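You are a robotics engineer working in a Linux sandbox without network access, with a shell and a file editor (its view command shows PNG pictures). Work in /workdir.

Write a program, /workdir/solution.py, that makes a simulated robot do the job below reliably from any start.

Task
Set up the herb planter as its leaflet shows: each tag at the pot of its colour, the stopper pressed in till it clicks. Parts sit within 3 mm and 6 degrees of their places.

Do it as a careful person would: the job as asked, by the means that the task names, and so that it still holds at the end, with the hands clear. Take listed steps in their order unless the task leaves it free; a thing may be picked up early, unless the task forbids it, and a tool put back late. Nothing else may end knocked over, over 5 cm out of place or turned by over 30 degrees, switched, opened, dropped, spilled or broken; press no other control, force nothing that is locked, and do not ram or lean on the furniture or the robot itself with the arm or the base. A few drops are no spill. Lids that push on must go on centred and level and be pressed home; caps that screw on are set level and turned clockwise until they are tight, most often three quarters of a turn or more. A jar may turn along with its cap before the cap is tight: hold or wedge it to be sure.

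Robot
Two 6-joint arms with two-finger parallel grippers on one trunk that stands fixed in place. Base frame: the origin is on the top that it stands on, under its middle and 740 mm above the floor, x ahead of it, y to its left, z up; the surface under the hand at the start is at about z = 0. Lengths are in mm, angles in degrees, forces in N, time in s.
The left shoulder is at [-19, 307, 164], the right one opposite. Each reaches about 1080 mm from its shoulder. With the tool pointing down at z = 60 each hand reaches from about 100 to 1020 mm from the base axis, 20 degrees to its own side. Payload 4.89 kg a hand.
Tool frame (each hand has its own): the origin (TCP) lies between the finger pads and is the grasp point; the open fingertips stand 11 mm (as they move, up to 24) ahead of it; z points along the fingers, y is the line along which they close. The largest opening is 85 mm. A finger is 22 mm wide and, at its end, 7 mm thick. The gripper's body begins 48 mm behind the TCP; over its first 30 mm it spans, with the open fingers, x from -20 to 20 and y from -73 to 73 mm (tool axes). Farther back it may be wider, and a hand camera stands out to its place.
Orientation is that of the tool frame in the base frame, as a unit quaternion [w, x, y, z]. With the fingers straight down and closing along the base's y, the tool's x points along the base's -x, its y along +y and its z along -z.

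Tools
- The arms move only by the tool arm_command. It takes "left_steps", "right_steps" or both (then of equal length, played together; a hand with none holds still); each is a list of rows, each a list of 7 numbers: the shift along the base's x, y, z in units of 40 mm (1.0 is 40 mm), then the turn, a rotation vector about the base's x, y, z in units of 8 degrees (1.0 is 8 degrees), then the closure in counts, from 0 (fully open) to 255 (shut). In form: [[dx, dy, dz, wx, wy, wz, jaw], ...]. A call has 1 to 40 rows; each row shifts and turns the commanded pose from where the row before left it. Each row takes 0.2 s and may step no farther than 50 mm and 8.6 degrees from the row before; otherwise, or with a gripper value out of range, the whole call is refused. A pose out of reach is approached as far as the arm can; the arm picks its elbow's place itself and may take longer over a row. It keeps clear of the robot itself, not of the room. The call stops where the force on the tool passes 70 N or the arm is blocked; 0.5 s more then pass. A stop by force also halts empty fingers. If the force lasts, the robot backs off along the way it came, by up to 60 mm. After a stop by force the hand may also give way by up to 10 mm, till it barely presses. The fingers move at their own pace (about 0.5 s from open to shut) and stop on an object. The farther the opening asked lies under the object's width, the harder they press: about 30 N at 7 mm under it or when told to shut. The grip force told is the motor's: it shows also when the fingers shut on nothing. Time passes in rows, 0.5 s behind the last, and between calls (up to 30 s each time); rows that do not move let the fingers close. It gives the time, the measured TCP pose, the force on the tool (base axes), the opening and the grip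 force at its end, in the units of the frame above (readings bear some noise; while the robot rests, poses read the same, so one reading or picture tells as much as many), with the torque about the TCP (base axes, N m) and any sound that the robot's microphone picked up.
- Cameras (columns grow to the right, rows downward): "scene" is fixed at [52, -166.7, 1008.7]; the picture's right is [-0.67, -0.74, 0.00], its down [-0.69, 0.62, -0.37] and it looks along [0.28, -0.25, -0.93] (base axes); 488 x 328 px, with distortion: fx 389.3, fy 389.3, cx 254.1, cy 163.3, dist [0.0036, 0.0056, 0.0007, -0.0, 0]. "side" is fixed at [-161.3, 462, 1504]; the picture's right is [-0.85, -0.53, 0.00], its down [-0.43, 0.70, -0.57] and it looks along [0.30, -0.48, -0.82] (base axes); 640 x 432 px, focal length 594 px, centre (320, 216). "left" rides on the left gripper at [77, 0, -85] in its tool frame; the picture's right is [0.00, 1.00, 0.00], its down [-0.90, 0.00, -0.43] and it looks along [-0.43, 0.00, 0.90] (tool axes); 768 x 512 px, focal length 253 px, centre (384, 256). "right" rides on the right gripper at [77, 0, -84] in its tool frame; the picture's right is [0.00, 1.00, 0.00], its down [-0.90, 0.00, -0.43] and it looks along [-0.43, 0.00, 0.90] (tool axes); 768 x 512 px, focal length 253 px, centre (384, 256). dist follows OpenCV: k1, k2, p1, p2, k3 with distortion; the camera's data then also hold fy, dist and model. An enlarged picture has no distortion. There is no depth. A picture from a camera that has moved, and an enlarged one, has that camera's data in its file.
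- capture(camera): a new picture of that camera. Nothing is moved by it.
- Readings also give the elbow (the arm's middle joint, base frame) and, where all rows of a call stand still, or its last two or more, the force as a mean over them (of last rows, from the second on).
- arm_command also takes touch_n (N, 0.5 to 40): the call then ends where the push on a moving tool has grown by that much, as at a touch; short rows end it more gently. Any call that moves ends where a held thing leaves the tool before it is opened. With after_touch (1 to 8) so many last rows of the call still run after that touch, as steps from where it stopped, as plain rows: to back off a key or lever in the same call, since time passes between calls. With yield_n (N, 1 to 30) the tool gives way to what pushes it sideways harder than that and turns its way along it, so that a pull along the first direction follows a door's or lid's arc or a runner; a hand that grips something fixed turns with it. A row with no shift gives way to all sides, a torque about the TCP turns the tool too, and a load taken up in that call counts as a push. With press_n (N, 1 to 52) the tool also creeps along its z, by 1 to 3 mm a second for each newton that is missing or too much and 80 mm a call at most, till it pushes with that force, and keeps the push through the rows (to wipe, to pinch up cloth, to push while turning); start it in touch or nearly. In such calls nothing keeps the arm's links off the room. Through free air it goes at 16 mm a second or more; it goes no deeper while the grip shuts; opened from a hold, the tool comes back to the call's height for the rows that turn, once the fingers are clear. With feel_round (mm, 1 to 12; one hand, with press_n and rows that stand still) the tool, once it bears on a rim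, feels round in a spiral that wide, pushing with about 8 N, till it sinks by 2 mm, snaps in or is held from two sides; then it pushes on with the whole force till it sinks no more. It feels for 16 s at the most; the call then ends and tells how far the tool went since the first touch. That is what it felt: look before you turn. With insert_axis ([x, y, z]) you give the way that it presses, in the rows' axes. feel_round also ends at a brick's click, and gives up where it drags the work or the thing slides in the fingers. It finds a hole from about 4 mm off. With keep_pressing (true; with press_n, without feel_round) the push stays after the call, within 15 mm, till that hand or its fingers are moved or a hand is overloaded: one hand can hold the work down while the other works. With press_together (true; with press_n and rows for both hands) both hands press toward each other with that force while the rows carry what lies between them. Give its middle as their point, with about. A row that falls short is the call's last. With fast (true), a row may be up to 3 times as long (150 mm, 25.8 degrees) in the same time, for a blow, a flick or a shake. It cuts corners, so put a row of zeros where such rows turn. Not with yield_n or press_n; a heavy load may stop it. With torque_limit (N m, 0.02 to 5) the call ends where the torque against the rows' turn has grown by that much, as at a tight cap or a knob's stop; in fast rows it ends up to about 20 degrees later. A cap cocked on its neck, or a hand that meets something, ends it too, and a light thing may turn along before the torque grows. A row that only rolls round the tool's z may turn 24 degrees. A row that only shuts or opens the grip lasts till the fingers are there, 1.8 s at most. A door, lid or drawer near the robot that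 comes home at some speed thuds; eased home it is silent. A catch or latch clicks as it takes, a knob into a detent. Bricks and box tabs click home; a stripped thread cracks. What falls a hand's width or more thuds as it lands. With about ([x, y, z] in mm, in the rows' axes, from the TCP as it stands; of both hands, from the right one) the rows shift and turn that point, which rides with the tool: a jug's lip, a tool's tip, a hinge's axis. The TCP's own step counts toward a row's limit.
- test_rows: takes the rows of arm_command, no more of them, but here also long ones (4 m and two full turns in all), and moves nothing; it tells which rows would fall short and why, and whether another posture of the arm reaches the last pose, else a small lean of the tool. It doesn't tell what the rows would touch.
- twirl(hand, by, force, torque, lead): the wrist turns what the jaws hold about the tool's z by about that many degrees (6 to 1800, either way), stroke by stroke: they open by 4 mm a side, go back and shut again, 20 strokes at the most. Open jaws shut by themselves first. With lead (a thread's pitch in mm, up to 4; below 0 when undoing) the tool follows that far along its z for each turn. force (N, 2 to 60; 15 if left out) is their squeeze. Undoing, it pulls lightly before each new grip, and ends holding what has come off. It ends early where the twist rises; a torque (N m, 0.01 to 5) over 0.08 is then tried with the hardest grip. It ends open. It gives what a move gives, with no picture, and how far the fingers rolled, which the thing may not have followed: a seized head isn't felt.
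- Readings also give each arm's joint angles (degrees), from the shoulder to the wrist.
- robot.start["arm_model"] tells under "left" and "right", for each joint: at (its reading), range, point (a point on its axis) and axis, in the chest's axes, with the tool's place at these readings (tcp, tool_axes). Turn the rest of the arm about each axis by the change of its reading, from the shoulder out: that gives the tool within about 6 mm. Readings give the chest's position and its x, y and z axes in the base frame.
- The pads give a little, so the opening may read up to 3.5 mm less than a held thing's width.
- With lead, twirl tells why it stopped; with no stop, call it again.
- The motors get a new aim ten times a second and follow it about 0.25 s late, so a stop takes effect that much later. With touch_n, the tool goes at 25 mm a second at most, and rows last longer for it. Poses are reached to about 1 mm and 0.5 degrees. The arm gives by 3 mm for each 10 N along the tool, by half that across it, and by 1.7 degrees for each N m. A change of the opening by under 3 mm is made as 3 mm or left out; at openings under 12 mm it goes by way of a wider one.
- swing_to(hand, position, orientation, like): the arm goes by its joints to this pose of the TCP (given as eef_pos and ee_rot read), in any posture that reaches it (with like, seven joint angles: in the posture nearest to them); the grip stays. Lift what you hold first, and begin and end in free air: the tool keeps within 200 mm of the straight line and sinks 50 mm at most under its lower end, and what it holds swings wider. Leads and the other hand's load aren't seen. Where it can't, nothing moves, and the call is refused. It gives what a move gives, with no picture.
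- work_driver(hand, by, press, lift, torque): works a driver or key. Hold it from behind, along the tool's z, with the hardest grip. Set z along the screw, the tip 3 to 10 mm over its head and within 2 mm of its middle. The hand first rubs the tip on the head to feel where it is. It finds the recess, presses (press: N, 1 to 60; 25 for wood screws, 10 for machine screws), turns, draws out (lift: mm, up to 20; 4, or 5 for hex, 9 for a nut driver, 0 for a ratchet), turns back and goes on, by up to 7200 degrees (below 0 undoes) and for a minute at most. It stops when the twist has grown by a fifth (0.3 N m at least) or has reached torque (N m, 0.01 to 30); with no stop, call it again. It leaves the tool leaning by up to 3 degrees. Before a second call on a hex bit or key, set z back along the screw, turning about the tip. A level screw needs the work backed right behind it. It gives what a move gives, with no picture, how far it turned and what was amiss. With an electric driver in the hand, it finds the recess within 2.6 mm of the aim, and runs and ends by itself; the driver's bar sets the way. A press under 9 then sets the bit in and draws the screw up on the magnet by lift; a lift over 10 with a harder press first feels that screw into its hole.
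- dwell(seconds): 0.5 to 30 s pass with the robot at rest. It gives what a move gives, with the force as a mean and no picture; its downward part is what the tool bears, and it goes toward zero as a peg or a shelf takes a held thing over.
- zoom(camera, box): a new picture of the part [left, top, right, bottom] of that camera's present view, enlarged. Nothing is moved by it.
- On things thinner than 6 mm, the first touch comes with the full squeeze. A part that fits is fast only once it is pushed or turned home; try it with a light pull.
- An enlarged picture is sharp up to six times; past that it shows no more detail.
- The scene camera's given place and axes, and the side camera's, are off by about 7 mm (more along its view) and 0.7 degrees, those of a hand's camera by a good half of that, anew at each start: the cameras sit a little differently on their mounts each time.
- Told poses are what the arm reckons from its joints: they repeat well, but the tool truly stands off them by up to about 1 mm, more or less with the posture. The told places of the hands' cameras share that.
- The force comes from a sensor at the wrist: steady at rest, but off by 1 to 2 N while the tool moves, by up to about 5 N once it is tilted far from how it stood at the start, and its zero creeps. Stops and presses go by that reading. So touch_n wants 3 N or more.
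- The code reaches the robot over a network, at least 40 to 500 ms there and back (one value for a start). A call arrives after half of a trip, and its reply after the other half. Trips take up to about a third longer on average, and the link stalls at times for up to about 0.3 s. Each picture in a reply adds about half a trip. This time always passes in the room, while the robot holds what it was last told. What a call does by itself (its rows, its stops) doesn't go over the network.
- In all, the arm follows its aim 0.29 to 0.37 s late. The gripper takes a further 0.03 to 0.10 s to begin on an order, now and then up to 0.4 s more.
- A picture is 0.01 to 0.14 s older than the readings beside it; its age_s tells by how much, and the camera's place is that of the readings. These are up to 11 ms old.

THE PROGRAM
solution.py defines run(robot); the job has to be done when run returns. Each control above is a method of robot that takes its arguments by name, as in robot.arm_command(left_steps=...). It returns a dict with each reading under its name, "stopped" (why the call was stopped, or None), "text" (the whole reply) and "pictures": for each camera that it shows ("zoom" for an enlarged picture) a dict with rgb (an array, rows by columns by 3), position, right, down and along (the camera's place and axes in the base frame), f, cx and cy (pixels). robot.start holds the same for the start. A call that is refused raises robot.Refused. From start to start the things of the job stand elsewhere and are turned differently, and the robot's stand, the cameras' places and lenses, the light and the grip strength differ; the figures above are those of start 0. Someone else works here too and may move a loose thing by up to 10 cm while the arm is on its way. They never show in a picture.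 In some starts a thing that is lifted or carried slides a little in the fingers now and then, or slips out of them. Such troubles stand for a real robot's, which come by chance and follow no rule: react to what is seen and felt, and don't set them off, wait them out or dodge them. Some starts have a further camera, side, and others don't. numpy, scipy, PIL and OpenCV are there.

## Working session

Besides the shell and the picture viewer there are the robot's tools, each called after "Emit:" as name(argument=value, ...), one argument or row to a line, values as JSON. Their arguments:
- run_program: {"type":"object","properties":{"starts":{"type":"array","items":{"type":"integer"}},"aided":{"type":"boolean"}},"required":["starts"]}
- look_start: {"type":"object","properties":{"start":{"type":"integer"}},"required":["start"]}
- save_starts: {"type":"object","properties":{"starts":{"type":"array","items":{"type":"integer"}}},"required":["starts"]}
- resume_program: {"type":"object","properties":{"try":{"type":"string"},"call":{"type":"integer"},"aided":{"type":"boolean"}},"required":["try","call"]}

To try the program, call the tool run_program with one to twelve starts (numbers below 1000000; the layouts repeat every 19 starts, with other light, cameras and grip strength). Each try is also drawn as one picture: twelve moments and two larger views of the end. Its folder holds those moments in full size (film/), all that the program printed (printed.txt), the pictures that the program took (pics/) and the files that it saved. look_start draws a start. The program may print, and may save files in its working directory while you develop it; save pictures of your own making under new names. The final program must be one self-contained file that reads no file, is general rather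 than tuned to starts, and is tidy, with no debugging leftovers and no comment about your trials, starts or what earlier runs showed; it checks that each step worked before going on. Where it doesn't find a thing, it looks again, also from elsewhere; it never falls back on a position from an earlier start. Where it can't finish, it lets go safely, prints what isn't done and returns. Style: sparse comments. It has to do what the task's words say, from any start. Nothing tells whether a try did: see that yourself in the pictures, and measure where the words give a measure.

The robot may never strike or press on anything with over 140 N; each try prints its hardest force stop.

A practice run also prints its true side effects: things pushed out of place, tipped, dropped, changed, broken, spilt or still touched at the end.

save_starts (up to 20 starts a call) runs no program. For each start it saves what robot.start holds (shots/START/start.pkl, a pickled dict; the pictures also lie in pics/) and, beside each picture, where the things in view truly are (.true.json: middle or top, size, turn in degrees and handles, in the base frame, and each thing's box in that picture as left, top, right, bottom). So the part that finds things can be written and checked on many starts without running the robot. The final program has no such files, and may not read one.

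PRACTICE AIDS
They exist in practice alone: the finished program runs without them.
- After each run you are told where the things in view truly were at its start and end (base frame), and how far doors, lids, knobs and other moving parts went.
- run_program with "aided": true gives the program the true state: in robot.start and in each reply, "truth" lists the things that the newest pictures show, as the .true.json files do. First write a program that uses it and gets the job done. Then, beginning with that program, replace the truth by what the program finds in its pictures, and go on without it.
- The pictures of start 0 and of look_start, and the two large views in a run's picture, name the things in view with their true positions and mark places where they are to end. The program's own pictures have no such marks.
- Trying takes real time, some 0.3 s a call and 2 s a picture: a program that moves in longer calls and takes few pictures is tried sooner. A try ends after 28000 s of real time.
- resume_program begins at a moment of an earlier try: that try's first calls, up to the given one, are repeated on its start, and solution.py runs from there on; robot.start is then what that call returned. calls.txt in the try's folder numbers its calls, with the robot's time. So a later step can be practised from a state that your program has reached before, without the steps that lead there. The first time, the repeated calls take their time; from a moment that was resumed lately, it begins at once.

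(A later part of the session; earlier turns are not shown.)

```bash
cd /workdir && wc -l dev/src/* && cat dev/src/a_shapes* dev/src/b_kit*
```

```text
  173 dev/src/a_shapes.py
   67 dev/src/b_kit.py
  117 dev/src/c_arm.py
  237 dev/src/d_view.py
  146 dev/src/d_z_find.py
  230 dev/src/e_mover.py
  276 dev/src/f_scene.py
  154 dev/src/g_plan.py
  293 dev/src/h_job.py
 1693 total
"""Sets up the herb planter in the leaflet's order: deck, stopper, gauge tube, float, pots, tags.

Lengths are in mm, angles in degrees, poses are 4 x 4 matrices in the robot's base frame.
"""
from collections import namedtuple
from contextlib import suppress
from functools import partial
from itertools import product
from operator import itemgetter

import cv2
import numpy as np
from scipy.sparse.csgraph import dijkstra
from scipy.spatial import ConvexHull
from scipy.spatial.transform import Rotation

X, Y, Z = np.eye(3)
FIRST = itemgetter(0)
inv = np.linalg.inv


class Trouble(Exception):
    """A step did not go as planned."""


def norm(v):
    return np.sqrt(np.einsum("...i,...i", v, v))


def unit(v):
    return v / np.maximum(norm(v), 1e-9)[..., None]


def frame(rotation=np.eye(3), position=(0, 0, 0)):
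    pose = np.eye(4)
    pose[:3, :3], pose[:3, 3] = rotation, position
    return pose


def shift(x=0.0, y=0.0, z=0.0):
    return frame(position=(x, y, z))


def turn(axis, degrees=1.0):
    return frame(Rotation.from_rotvec(np.multiply(axis, degrees), degrees=True).as_matrix())


def carry(pose, points):
    return np.asarray(points, float) @ pose[:3, :3].T + pose[:3, 3]


def twist(start, end):
    """Rotation vector, in base axes, from one pose to another."""
    return Rotation.from_matrix(end[:3, :3] @ start[:3, :3].T).as_rotvec(degrees=True)


def tilt(pose):
    return np.degrees(np.arccos(np.clip(pose[..., 2, 2], -1, 1)))


# ---------------------------------------------------------------- shapes

class Solid:
    """A convex piece of a thing."""

    def __init__(self, points, colour=None, is_round=False):
        self.points, self.colour, self.is_round = np.array(points, float), colour, is_round
        self.low, self.high = self.points.min(0), self.points.max(0)
        hull = ConvexHull(self.points)
        self.planes = np.unique(hull.equations.round(6), axis=0)
        edges = []
        for i, j in product(range(len(hull.simplices)), range(3)):
            k = hull.neighbors[i, j]
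            a, b = hull.equations[i, :3], hull.equations[k, :3]
            if k > i and a @ b < 0.99999:
                edges += segments(self.points[np.delete(hull.simplices[i], j)], a, b, max(self.high - self.low) / 30 + 1.5)
        self.edges = np.array(edges)

    def distance(self, points):
        if self.is_round:
            gaps = np.stack([norm(points[:, :2]) - self.high[0], points[:, 2] - self.high[2],
                             self.low[2] - points[:, 2]], 1)
        elif len(self.planes) > 6:
            gaps = np.maximum(points - self.high, self.low - points)
        else:
            gaps = points @ self.planes[:, :3].T + self.planes[:, 3]
        return norm(np.maximum(gaps, 0)) + np.minimum(gaps.max(1), 0)

    def entry(self, eye, points):
        """Where the rays from eye enter, 1 being at the points; inf for those that miss."""
        gap = self.planes[:, :3] @ eye + self.planes[:, 3]
        slope = (points - eye) @ self.planes[:, :3].T
        at = -gap / np.where(np.abs(slope) < 1e-9, 1e-9, slope)
        first = np.where(slope < 0, at, 0).max(1)
        return np.where(first < np.where(slope >= 0, at, np.inf).min(1), first, np.inf)


def segments(line, face, other_face, length):
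    """A polyline cut into short edges, each with the normals of the two faces that meet in it."""
    edges = []
    for a, b in zip(line[:-1], line[1:]):
        cuts = np.linspace(a, b, int(norm(b - a) // length) + 2)
        edges += [(p, q, face, other_face) for p, q in zip(cuts[:-1], cuts[1:])]
    return edges


def circle(x, y, z, radius, sides=40):
    a = np.linspace(0, 2 * np.pi, sides + 1)
    return np.stack([x + radius * np.cos(a), y + radius * np.sin(a), np.full(sides + 1, z)], 1)


def oblong(x, y, z, length, width, radius=0.0):
    corners = [(1, 1), (-1, 1), (-1, -1), (1, -1)]
    arcs = [circle(x + i * (length / 2 - radius), y + j * (width / 2 - radius), z, radius, 12)[3 * k:3 * k + (4 if radius else 1)]
            for k, (i, j) in enumerate(corners)]
    return np.vstack(arcs + [arcs[0][:1]])


def lathe(profile, colour=None):
    return Solid(np.vstack([circle(0, 0, z, radius)[:-1] for radius, z in profile]), colour, True)


def block(length, width, bottom, top, colour=None, bevel=0.0):
    half = np.array([length, width, top - bottom]) / 2
    corners = [sign * (half - bevel * (1 - axis)) for sign in product((-1, 1), repeat=3) for axis in (X, Y, Z)]
    return Solid(np.unique(corners, axis=0) + (bottom + top) / 2 * Z, colour)


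class Thing:
    """Convex pieces, with the outlines of holes in their top, at a pose (None while not found)."""

    def __init__(self, name, solids, holes=(), pose=None, berth=0):
        self.name, self.solids, self.holes, self.pose, self.berth = name, solids, holes, pose, berth
        self.colour, self.fitted = solids[0].colour, False
        edges = [(edge, s.colour, edge[2] @ edge[3] < 0.3) for s in solids if s.colour for edge in s.edges]
        edges += [(edge, self.colour, True) for hole in holes for edge in segments(hole, Z, Z, np.ptp(hole, axis=0).max() / 60 + 3)]
        if edges:
            self.edges, self.edge_colours, self.sharp = map(np.array, zip(*edges))
        points = np.vstack([s.points for s in solids])
        self.low, self.high = points.min(0), points.max(0)
        self.middle, self.radius = (self.low + self.high) / 2, norm(self.high - self.low) / 2

    @property
    def centre(self):
        return carry(self.pose, self.middle)

    def distance(self, points, within=np.inf):
        local = carry(inv(self.pose), points)
        gaps = norm(np.maximum(np.maximum(local - self.high, self.low - local), 0))
        near = gaps < within
        if near.any():
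            gaps[near] = np.min([s.distance(local[near]) for s in self.solids], 0)
        return gaps

    def entry(self, eye, points):
        back = inv(self.pose)
        eye, points = carry(back, eye), carry(back, points)
        rays, result = unit(points - eye), np.full(len(points), np.inf)
        near = norm(np.cross(rays, self.middle - eye)) < self.radius
        if near.any():
            result[near] = np.min([s.entry(eye, points[near]) for s in self.solids], 0)
        return result

    def balls(self):
        """Balls (x, y, z, radius) that fill the thing, in its own frame."""
        balls = []
        for s in self.solids:
            size = s.high - s.low
            radius = size[0] / 2 if s.is_round else max(size.min() / 2, size.max() / 28)
            spans = [np.linspace(a + radius, b - radius, int((b - a) / (1.7 * radius)) + 1)
                     if b - a > 2.01 * radius else [(a + b) / 2] for a, b in zip(s.low, s.high)]
            balls += [(*p, radius) for p in product(*spans)]
        return np.array(balls)


# ---------------------------------------------------------------- the kit

TANK_TOP, DECK_TOP, HOLDER_TOP = 68.0, 17.0, 23.0
DECK_ON_TANK = shift(z=61)
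HERBS = (("orange", "basil", -100, 92, 27), ("blue", "chive", -30, 114, 21), ("yellow", "thyme", 40, 88, 24))
SLOTS = [shift(x, -32, 5) for x in (-55, 0, 55)]
ROUND = [turn(Z, a) for a in range(0, 360, 10)]

# width between the pads, play beside each when open, turn of their line from the part's x, points that they pinch
Grip = namedtuple("Grip", "width play spin patch")


def spine(low, high, x=0, y=0):
    return np.array([(x, y, z + 0.5) for z in range(low, high)])


class Part(Thing):
    """A thing to be fitted: seat is its place on the deck (the deck's on the tank), sink how far it goes in, leans how else it can rest."""

    def __init__(self, name, solids, grips, seat, sink, symmetry, holes=(), leans=()):
        super().__init__(name, solids, holes)
        self.grips, self.seat, self.sink, self.symmetry, self.leans = grips, seat, sink, symmetry, leans


def make_tank():
    rings = [oblong(0, 0, z, 290 - 2 * inset, 102 - 2 * inset, 6 - inset)[:-1] for inset, z in ((4.5, 1), (0.5, 6), (0.4, 66.5), (1.5, TANK_TOP))]
    return Thing("tank", [Solid(np.vstack(rings), "green")])


def make_holder():
    holes = [circle(x, 30, HOLDER_TOP, radius) for x, radius in ((-55, 9), (0, 5), (55, 10))]
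    return Thing("holder", [block(170, 120, 0, HOLDER_TOP, "wood")], holes)


def make_leaflet():
    section = ((-96.5, 0), (96.5, 265), (96.5, 0))
    return Thing("leaflet", [Solid([(x, y, z) for x in (-210, 210) for y, z in section], "paper")], berth=8)


def make_parts():
    """The loose parts, in the order of the leaflet's steps."""
    holes = [circle(106, -20, DECK_TOP, 9.3), circle(106, 21, DECK_TOP, 8.3)]
    for _, _, x, _, _ in HERBS:
        holes += [circle(x, 9, DECK_TOP, 24.3), oblong(x, -33, DECK_TOP, 12.6, 5.6)]
    parts = [
        Part("deck", [block(290, 102, 7, DECK_TOP, "white"), block(279, 91, 0, 7)],
             [Grip(21, 14, spin, spine(7, 17, 5, 9)) for spin in (0, 180)], DECK_ON_TANK, 7, [np.eye(4)], holes),
        Part("stopper", [lathe([(12.2, 9.3), (12.2, 22.3), (10.7, 24)], "black"),
                         lathe([(7.5, 0), (9.3, 3), (9.3, 9.3)], "black")],
             [Grip(24, 6, 0, spine(10, 23))], shift(106, -20, 8), 9, ROUND, leans=(90, 180)),
        Part("gauge tube", [lathe([(10.9, 39.7), (10.9, 62)], "grey"), lathe([(6.8, 0), (7.7, 1.2), (7.7, 39.7)], "grey")],
             [Grip(22, 6, 0, spine(40, 62))], shift(106, 21, -23), 40, ROUND, leans=(86, 180)),
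        Part("float", [lathe([(6.9, 56.2), (6.9, 70), (5, 72)], "red"), lathe([(3, 0), (3.9, 1), (3.9, 56.2)], "grey")],
             [Grip(14, 6, 0, spine(57, 71))], shift(106, 21, -17), 56, ROUND, leans=(87,))]
    for colour, herb, x, height, spread in HERBS:
        solids = [lathe([(28, 43.6), (28, 55.7)], colour), lathe([(18.8, 0.3), (24.1, 43.6)], colour),
                  lathe([(12, 55.7), (spread, 70), (spread, height)])]
        parts.append(Part(f"{herb} pot", solids, [Grip(56, 7, 0, spine(44, 56))], shift(x, 9, -27), 44, ROUND,
                          [circle(0, 0, 55.7, 24.6)], leans=(78,)))
    for colour, herb, x, _, _ in (HERBS[2], HERBS[0], HERBS[1]):
        solids = [block(39.8, 4.7, 18, 44, colour, 0.6), block(12, 4.7, 0, 18, colour, 0.4)]
        grips = [Grip(40, 2.4, 0, np.vstack([spine(19, 44, 0, y) for y in (-2, 2)])), Grip(5, 3.6, 90, np.vstack([spine(19, 44, x) for x in range(-18, 19, 4)]))]
        parts.append(Part(f"{herb} tag", solids, grips, shift(x, -33, -1), 18,
                          [np.eye(4), turn(Z, 180)], leans=(90,)))
    return parts
```

```bash
cd /workdir && cat dev/src/c_arm* dev/src/d_view*
```

```text
# ---------------------------------------------------------------- arms

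DOWN = frame(np.diag([-1.0, 1.0, -1.0]))
CAMERA = shift(77, 0, -83.5) @ turn(Y, -25.5) @ turn(Z, 90)
JOINT_PACE = np.array([1.0, 1.0, 0.8, 0.4, 0.4, 0.3])
MAST = np.array([(0, 0, 10, 55), (0, 0, 55, 45), (55, 0, 110, 32), (10, 0, 110, 36), (-40, 0, 110, 36),
                 (-85, 0, 110, 36), (-114, -46, 850, 110), (0, -130, 960, 110)]
                + [(-160 * t, 6, 110 + 654 * t, 36) for t in np.linspace(0, 1, 18)])


def fingertip(opening):
    """How far the fingertips stand ahead of the TCP."""
    return np.sqrt(57.5 ** 2 - (opening / 2 - 5.5) ** 2) - 33


def hand_balls(opening):
    """Balls (x, y, z, radius, room wanted around it) that cover the hand, in the tool frame."""
    y, z = opening / 2, fingertip(opening)
    balls = [(x, y + 3.5, z - back, 3.7, 3) for x in (-7.4, 0, 7.4) for back in (3.7, 10, 18, 26, 34)]
    balls += [(x, y + 7, z - back, 5.5, 4) for x in (-2.5, 2.5) for back in (11.5, 20, 29)]
    balls += [(0, y + 10, z - 43, 11, 8), (0, y + 22, z - 50, 11, 8), (0, 46, -78, 14, 8)]
    knuckle, elbow = np.array([y + 23, z - 52]), np.array([55 + opening / 9, -64 - opening / 4])
    balls += [(x, *(knuckle + t * (elbow - knuckle)), 9, 8) for x in (-6, 6) for t in (0.15, 0.55, 1)]
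    inner, pivot = np.array([y + 7.7, z - 45]), np.array([13, -77])
    balls += [(x, *(inner + t * (pivot - inner)), 7, 5) for x in (-13, 13) for t in (0, 0.25, 0.5, 0.75)]
    balls += [(x, 8, -57, 9.5, 5) for x in (-13, 13)]
    balls += [(x, -v, *rest) for x, v, *rest in balls]
    balls += [(0, v, -66, 19, 5) for v in (-14, 14)] + [(0, 0, -92, 38, 10), (-37, 0, -102, 24, 10)]
    balls += [(0, 0, back, 43, 14) for back in (-125, -165, -212)] + [(0, 0, -265, 54, 14)]
    return np.array(balls + [(85, 0, -97, 26, 10), (55, 0, -112, 12, 10)])


class Mount:
    """How a hand's camera truly sits, relative to its told place."""

    def __init__(self):
        self.pose = np.eye(4)


class Arm:
    """One arm: its readings and its kinematics."""

    def __init__(self, name, start):
        self.name, self.side = name, -1 if name == "left" else 1
        model = start["arm_model"][name]
        self.base = np.add(model["point"][0], start["chest position"])
        self.limits = np.delete(model["range"], 2, 0).T + [[4.0], [-4.0]]
        self.limits[:, 2], self.limits[:, 4] = (20, 157), (20, 160)
        self.mount, self.gain, self.calibrated = Mount(), None, False
        self.held, self.hold, self.grip = None, None, None
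        self.read(start)
        self.opening = min(self.width, 85.0)

    def read(self, reply):
        w, x, y, z = reply[self.name + "_ee_rot"]
        self.tool = frame(Rotation.from_quat([x, y, z, w]).as_matrix(), reply[self.name + "_eef_pos"])
        self.joints = np.delete(reply[self.name + "_joint angles"], 2)
        self.width = reply[self.name + "_grip_width"]
        self.force = np.array(reply[self.name + "_contact_force"])

    def has_hold(self):
        return self.held is not None and self.grip.width - 3.8 < self.width < self.grip.width + 3

    def forward(self, joints):
        """Tool poses, and balls (x, y, z, radius) along the links, for rows of joint angles."""
        pan, lift, bend, pitch, yaw, roll = np.radians(np.atleast_2d(joints)).T[..., None]
        out = np.cos(pan) * X + self.side * np.sin(pan) * Y
        across = self.side * np.cross(Z, out)
        upper, fore, riser = (np.sin(a) * out + np.cos(a) * Z for a in (lift, lift + bend, lift + bend - pitch))
        neck = self.side * np.cross(across, riser)
        shoulder = self.base + 138 * across
        elbow = shoulder + 425 * upper
        wrist = elbow - 131 * across + 392 * fore
        along = np.cos(yaw) * across - np.sin(yaw) * riser
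        thumb = -np.cos(roll) * neck - self.side * np.sin(roll) * np.cross(along, neck)
        tools = np.tile(np.eye(4), (len(out), 1, 1))
        tools[:, :3] = np.stack([thumb, np.cross(along, thumb), along,
                                 wrist + 127 * across + 100 * neck + 242 * along], 2)
        links = [(self.base + 0 * out, Z, (-150, -100), 73), (self.base + 0 * out, Z, (-40, 15), 62),
                 (self.base, across, (60, 110, 155), 61), (shoulder, upper, (70, 140, 210, 280, 350), 52),
                 (elbow, across, (10, -50, -110), 57), (wrist, -fore, range(330, 0, -55), 46), (wrist, fore, (0,), 68),
                 (wrist, across, (40, 85), 42), (wrist + 127 * across, neck, (-22,), 54), (wrist + 127 * across, neck, (20, 60, 105), 42)]
        balls = [np.hstack([start + step * way, np.full((len(out), 1), radius)])
                 for start, way, steps, radius in links for step in steps]
        return tools, np.stack(balls, 1)

    def inverse(self, tools):
        """Joint angles for tool poses, with elbow and wrist as at the start; nan where out of reach."""
        tools = np.reshape(tools, (-1, 4, 4))
        thumb, along = tools[:, :3, 0], tools[:, :3, 2]
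        wrist = tools[:, :3, 3] - 242 * along - self.base
        with np.errstate(invalid="ignore", divide="ignore"):
            pan = self.side * np.arctan2(wrist[:, 1], wrist[:, 0]) - np.arcsin(134 / norm(wrist[:, :2]))
            out = np.cos(pan)[:, None] * X + self.side * np.sin(pan)[:, None] * Y
            across = self.side * np.cross(Z, out)
            yaw = np.arccos((across * along).sum(1))
            riser = (np.cos(yaw)[:, None] * across - along) / np.sin(yaw)[:, None]
            neck = self.side * np.cross(across, riser)
            far, high = ((wrist - 100 * neck) * out).sum(1), (wrist - 100 * neck)[:, 2]
            bend = np.arccos((far ** 2 + high ** 2 - 425 ** 2 - 392 ** 2) / (2 * 425 * 392))
            lift = np.arctan2(far, high) - np.arctan2(392 * np.sin(bend), 425 + 392 * np.cos(bend))
            pitch = lift + bend - np.arctan2((riser * out).sum(1), riser[:, 2])
            roll = np.arctan2(-self.side * (thumb * np.cross(along, neck)).sum(1), -(thumb * neck).sum(1))
            joints = np.degrees(np.stack([pan, lift, bend, pitch, yaw, roll], 1))
            return np.where(self.slack(joints)[:, None] > 0, joints, np.nan)

    def slack(self, joints):
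        """How far rows of joint angles stay from their limits."""
        return np.minimum(joints - self.limits[0], self.limits[1] - joints).min(1)

    def balls(self, joints=None, opening=None):
        """All of the arm as balls (x, y, z, radius)."""
        tools, links = self.forward(self.joints if joints is None else joints)
        hand = hand_balls(min(self.width, 85) if opening is None else opening)
        return np.vstack([links[0], np.c_[carry(self.tool if joints is None else tools[0], hand[:, :3]), hand[:, 3]]])


# ---------------------------------------------------------------- seeing

# ranges of red over green, blue over green (both as logarithms) and brightness, once the table has its usual tint
COLOURS = {
    "wood": ((0.09, 0.21), (-0.5, -0.17), (20, 999)),
    "white": ((-0.06, 0.07), (-0.15, 0.1), (85, 999)),
    "grey": ((-0.06, 0.09), (-0.23, 0.1), (18, 175)),
    "black": ((-0.08, 0.11), (-0.2, 0.1), (-99, 24)),
    "green": ((-9, -0.045), (-0.42, -0.02), (10, 999)),
    "blue": ((-9, -0.04), (0.0, 9), (0, 999)),
    "yellow": ((0.07, 0.25), (-9, -0.5), (0, 999)),
    "orange": ((0.23, 0.48), (-0.7, -0.22), (0, 999)),
    "red": ((0.38, 9), (-0.4, 0.1), (-99, 999)),
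}


def likeness(pixels, colour):
    """How well pixels fit a named colour, from 0 to 1."""
    if colour == "paper":
        return 1 - likeness(pixels, "wood")
    logs = np.log(np.maximum(pixels, 0) + 80)
    measures = logs[..., 0] - logs[..., 1], logs[..., 2] - logs[..., 1], pixels[..., 1]
    result = 1
    for value, (low, high), blur in zip(measures, COLOURS[colour], (0.04, 0.07, 12)):
        result = result * np.clip(np.minimum(value - low, high - value) / blur + 0.5, 0, 1)
    return result


def behind_balls(eye, points, balls):
    """Which points are hidden from the eye by balls (x, y, z, radius)."""
    offsets, rays = balls[:, :3] - eye, unit(points - eye)
    outside = (offsets ** 2).sum(1) - balls[:, 3] ** 2
    along = rays @ offsets.T
    inside = along ** 2 - outside
    depth = along - np.sqrt(np.maximum(inside, 0))
    return ((inside > 0) & (outside > 0) & (along > 0) & (depth < norm(points - eye)[:, None])).any(1)


def told_pose(picture):
    axes = np.array([picture[key] for key in ("right", "down", "along")]).T
    return frame(Rotation.from_matrix(axes).as_matrix(), picture["position"])


class View:
    """A picture from a hand's camera, with the robot's own bulk (balls) as it stood."""

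    def __init__(self, picture, arm, balls):
        self.arm, self.balls, self.told = arm, balls, told_pose(picture)
        self.focal, self.centre = picture["f"], np.array([picture["cx"], picture["cy"]]) - 0.5
        self.image = np.asarray(picture["rgb"], np.float32)
        self.size = np.array(self.image.shape[1::-1])
        if arm.gain is None:
            arm.gain = self.balance()
        self.image = self.image * arm.gain
        self.masks = {}
        self.grid = np.stack(np.meshgrid(*(np.arange(1.5, n, 4) for n in self.size)), -1)
        self.table = self.on_level(self.grid.reshape(-1, 2), 0)
        self.robot = np.concatenate([behind_balls(self.eye, p, balls) for p in np.array_split(self.table, 12)])

    @property
    def camera(self):
        return self.told @ self.arm.mount.pose

    @property
    def eye(self):
        return self.camera[:3, 3]

    def balance(self):
        """Gains that give the table its usual tint and brightness."""
        pixels = self.project(np.array(list(product(range(100, 500, 8), range(-500, 400, 8), [0]))))
        seen = self.sample(self.image, pixels[self.within(pixels)][None])[0]
        seen = seen[(seen[:, 1] > 50) & (seen.max(1) < 250) & (seen[:, 2] < 0.8 * seen[:, :2].mean(1))]
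        seen = seen[seen[:, 1] >= np.median(seen[:, 1])]
        return np.float32([1.24, 1, 0.6] / np.median(seen / seen[:, 1:2], 0) * 145 / np.median(seen[:, 1]))

    def mask(self, colour):
        if colour not in self.masks:
            self.masks[colour] = likeness(cv2.GaussianBlur(self.image, (0, 0), 0.6), colour)
        return self.masks[colour]

    def project(self, points):
        local = carry(inv(self.camera), points)
        return self.centre + self.focal * local[..., :2] / np.maximum(local[..., 2:], 1)

    def within(self, pixels, margin=2):
        return ((pixels > margin) & (pixels < self.size - 1 - margin)).all(-1)

    def on_level(self, pixels, height):
        """Where the rays through pixels come down to a height."""
        rays = np.c_[(pixels - self.centre) / self.focal, np.ones(len(pixels))] @ self.camera[:3, :3].T
        return self.eye + unit(rays) * ((self.eye[2] - height) / np.maximum(-unit(rays)[:, 2:], 0.05))

    @staticmethod
    def sample(image, pixels):
        return cv2.remap(image, np.float32(pixels), None, cv2.INTER_CUBIC, borderMode=cv2.BORDER_REPLICATE)

    def hidden(self, points, things):
        hidden = ~self.within(self.project(points)) | behind_balls(self.eye, points, self.balls)
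        for thing in things:
            hidden |= thing.entry(self.eye, points) < 1 - 1.0 / norm(points - self.eye)
        return hidden

    def depths(self, things, colour):
        """For each pixel the distance to the nearest of things; 0 where the robot or a thing of like colour shows."""
        shares = [np.where(self.robot, 0, np.inf)]
        for thing in things:
            share = thing.entry(self.eye, self.table)
            alike = thing.colour in (colour, None, "paper") or {thing.colour, colour} == {"white", "grey"}
            shares.append(np.where(share > 1, np.inf, 0 if alike else share))
        depths = np.minimum(np.min(shares, 0) * norm(self.table - self.eye), 9999).reshape(self.grid.shape[:2])
        depths[cv2.dilate(np.uint8(depths == 0), np.ones((3, 3), np.uint8)) > 0] = 0
        return cv2.resize(np.float32(depths), tuple(self.size.tolist()), interpolation=cv2.INTER_NEAREST)

    def overlap(self, thing, pose, depths):
        """How well a thing at a pose covers the patch of its colour, and how much of it is in sight."""
        solids = [(carry(inv(self.camera) @ pose, s.points), s.colour) for s in thing.solids]
        if min(points[:, 2].min() for points, _ in solids) < 10:
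            return 0.0, 0.0
        solids.sort(key=lambda solid: -norm(solid[0].mean(0)))
        outlines = [cv2.convexHull(np.float32(self.centre + self.focal * p[:, :2] / p[:, 2:]))[:, 0] for p, _ in solids]
        corners = np.vstack(outlines)
        area = max(cv2.contourArea(cv2.convexHull(corners)), 1)
        rim, step = int(min(4 + 0.3 * area ** 0.5, 30)), 1 + int(area ** 0.5 / 60)
        low, high = np.clip([corners.min(0) - rim, corners.max(0) + rim + 1], 0, self.size).astype(int)
        if (high - low).min() < 2:
            return 0.0, 0.0
        box = np.s_[low[1]:high[1]:step, low[0]:high[0]:step]
        labels = np.zeros(depths[box].shape, np.uint8)
        for i, outline in enumerate(outlines):
            cv2.fillConvexPoly(labels, np.int32((outline - low) * 16 / step), i + 1, shift=4)
        around = cv2.dilate(labels, np.ones((2 * rim // step + 1,) * 2, np.uint8)) > 0
        for hole in thing.holes if thing.name == "deck" else ():
            cv2.fillConvexPoly(labels, np.int32((self.project(carry(pose, hole)) - low) * 16 / step), 0, shift=4)
        shared = seen = 0
        for i, (points, colour) in enumerate(solids):
            clear = depths[box] > norm(points.mean(0))
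            if colour:
                shown = clear & (labels == i + 1)
                shared, seen = shared + self.mask(colour)[box][shown].sum(), seen + shown.sum()
        stray = self.mask(thing.colour)[box][around & clear & (labels == 0)].sum()
        whole = max(cv2.contourArea(outline) for outline, (_, colour) in zip(outlines, solids) if colour) / step ** 2
        return shared / (seen + stray + 1), min(2 * seen / (whole + 1), 1) * seen / (seen + 60)

    def edges(self, thing, others, reach):
        """The thing's edges that are in sight: points, normals in the picture, and offsets and weights as found."""
        eye = carry(inv(thing.pose), self.eye)
        p, q, one, two = np.moveaxis(thing.edges, 1, 0)
        front, back = ((eye - p) * one).sum(1) > 0, ((eye - p) * two).sum(1) > 0
        outline = front != back
        keep = outline | (front & back & thing.sharp)
        outward = unit(np.cross(q - p, p - eye))
        outward *= np.where((outward * (one + two)).sum(1, keepdims=True) < 0, -1, 1)
        points, outward, outline, colours = carry(thing.pose, (p + q)[keep] / 2), outward[keep] @ thing.pose[:3, :3].T, outline[keep], thing.edge_colours[keep]
        lengths = norm(self.project(carry(thing.pose, q[keep])) - self.project(carry(thing.pose, p[keep])))
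        if not len(points):
            return np.zeros((0, 3)), np.zeros((0, 2)), np.zeros(0), np.zeros(0)
        spread = outward * norm(points - self.eye)[:, None] / self.focal
        keep = ~self.hidden(points + 2.5 * spread, others) & ~self.hidden(points - 2.5 * spread, others)
        keep &= ~behind_balls(self.eye, self.eye + 1.3 * (points + 1.5 * spread - self.eye), self.balls)
        keep &= thing.entry(self.eye, points + 1.5 * spread * outline[:, None]) > np.where(outline, 9, 0.995)
        points, outward, outline, colours, lengths = (a[keep] for a in (points, outward, outline, colours, lengths))
        if not len(points):
            return np.zeros((0, 3)), np.zeros((0, 2)), np.zeros(0), np.zeros(0)
        normals = unit((outward @ self.camera[:3, :3])[:, :2])
        steps = np.arange(-reach - 2.5, reach + 2.6, 0.5)
        pixels = self.project(points)[:, None] + steps[:, None] * normals[:, None]
        sideways = (normals[:, ::-1] * (1, -1) * np.clip(lengths / 3, 0.5, 2)[:, None])[:, None]
        profile = np.mean([self.sample(self.image, pixels + k * sideways) for k in (-1, 0, 1)], 0)
        change = norm(profile[:, 6:-4] - profile[:, 4:-6])
        strength = change / (change + 6 + 0.05 * profile[:, 5:-5].mean(2))
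        for colour in set(colours[outline]):
            rows = outline & (colours == colour)
            fit = likeness(profile[rows], colour)
            strength[rows] *= np.clip(0.45 + 0.55 * (fit[:, 1:-9] - fit[:, 9:-1]), 0.1, 1)
        peaks = (change[:, 1:-1] >= change[:, :-2]) & (change[:, 1:-1] > change[:, 2:])
        merit = peaks * strength[:, 1:-1] * np.exp(-0.7 * (steps[6:-6] / reach) ** 2)
        rows, best = np.arange(len(points)), merit.argmax(1) + 1
        a, b, c = (change[rows, best + k] for k in (-1, 0, 1))
        offsets = steps[best + 5] + 0.25 * np.clip((c - a) / np.maximum(2 * b - a - c, 1e-3), -1, 1)
        weights = strength[rows, best] * (merit.max(1) > 0) * np.clip(lengths / 4, 0.1, 1)
        return points, normals, offsets, np.stack([weights, np.clip(lengths / 4, 0.1, 1)], 1)


def fit(views, free, things, reaches=(8, 5, 3, 2, 2)):
    """Shifts and turns things and camera mounts till edges meet the pictures'; gives each thing's share that does.

    free holds, for each of them, how far it may be off along and about three axes, and those axes.
    """
    bodies = list(free)
    moved = np.zeros(6 * len(bodies))
    stiffness = np.concatenate([1 / np.square(free[body][0]) for body in bodies])
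    for reach in reaches:
        slopes, misses, weights, owners = [np.zeros((0, len(moved)))], [[]], [np.zeros((0, 2))], [[]]
        for view, thing in product(views, [body for body in bodies if isinstance(body, Thing)]):
            points, normals, offsets, weight = view.edges(thing, [t for t in things if t is not thing], reach)
            if not len(points):
                continue
            local = carry(inv(view.camera), points)
            pull = np.c_[normals, -(normals * local[:, :2]).sum(1) / local[:, 2]] * view.focal / local[:, 2:]
            slope = np.zeros((len(points), len(bodies), 6))
            axes, world = free[thing][1], pull @ view.camera[:3, :3].T
            slope[:, bodies.index(thing)] = np.c_[world @ axes, np.radians(np.cross(points - thing.centre, world)) @ axes]
            if view.arm.mount in free:
                slope[:, bodies.index(view.arm.mount)] = -np.c_[pull, np.radians(np.cross(local, pull))]
            slopes.append(slope.reshape(len(points), -1))
            misses.append(offsets)
            weights.append(weight)
            owners.append([bodies.index(thing)] * len(points))
        slopes, misses, weights, owners = (np.concatenate(a) for a in (slopes, misses, weights, owners))
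        step = np.zeros(len(moved))
        for scale in np.geomspace(reach / 2, reach / 6, 5):
            trust = weights[:, 0] / (1 + ((misses - slopes @ step) / scale) ** 2) / (0.3 + reach / 5) ** 2
            step = np.linalg.solve(slopes.T * trust @ slopes + np.diag(stiffness),
                                   slopes.T @ (trust * misses) - stiffness * moved)
        moved += step
        for body, (move, spin) in zip(bodies, step.reshape(-1, 2, 3)):
            if isinstance(body, Thing):
                axes, centre = free[body][1], body.centre
                body.pose = shift(*centre + axes @ move) @ turn(axes @ spin) @ shift(*-centre) @ body.pose
            else:
                body.pose = body.pose @ shift(*move) @ turn(spin)
    met = (np.abs(misses - slopes @ step) < 0.8) * np.minimum(weights[:, 0] / 0.3, weights[:, 1])
    return {body: met[owners == i].sum() / (weights[owners == i, 1].sum() + 3) for i, body in enumerate(bodies)}


def best_fit(views, thing, others, trials):
    """The best share and pose out of trials: each a doubt, a pose to begin at, a freedom and reaches."""
    before, results = thing.pose, []
    for doubt, pose, freedom, reaches in trials:
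        thing.pose = pose
        results.append((fit(views, {thing: freedom}, others, reaches)[thing] - doubt, thing.pose))
        if results[0][0] > 0.75:
            break
    thing.pose = before
    return max(results, key=FIRST)
```

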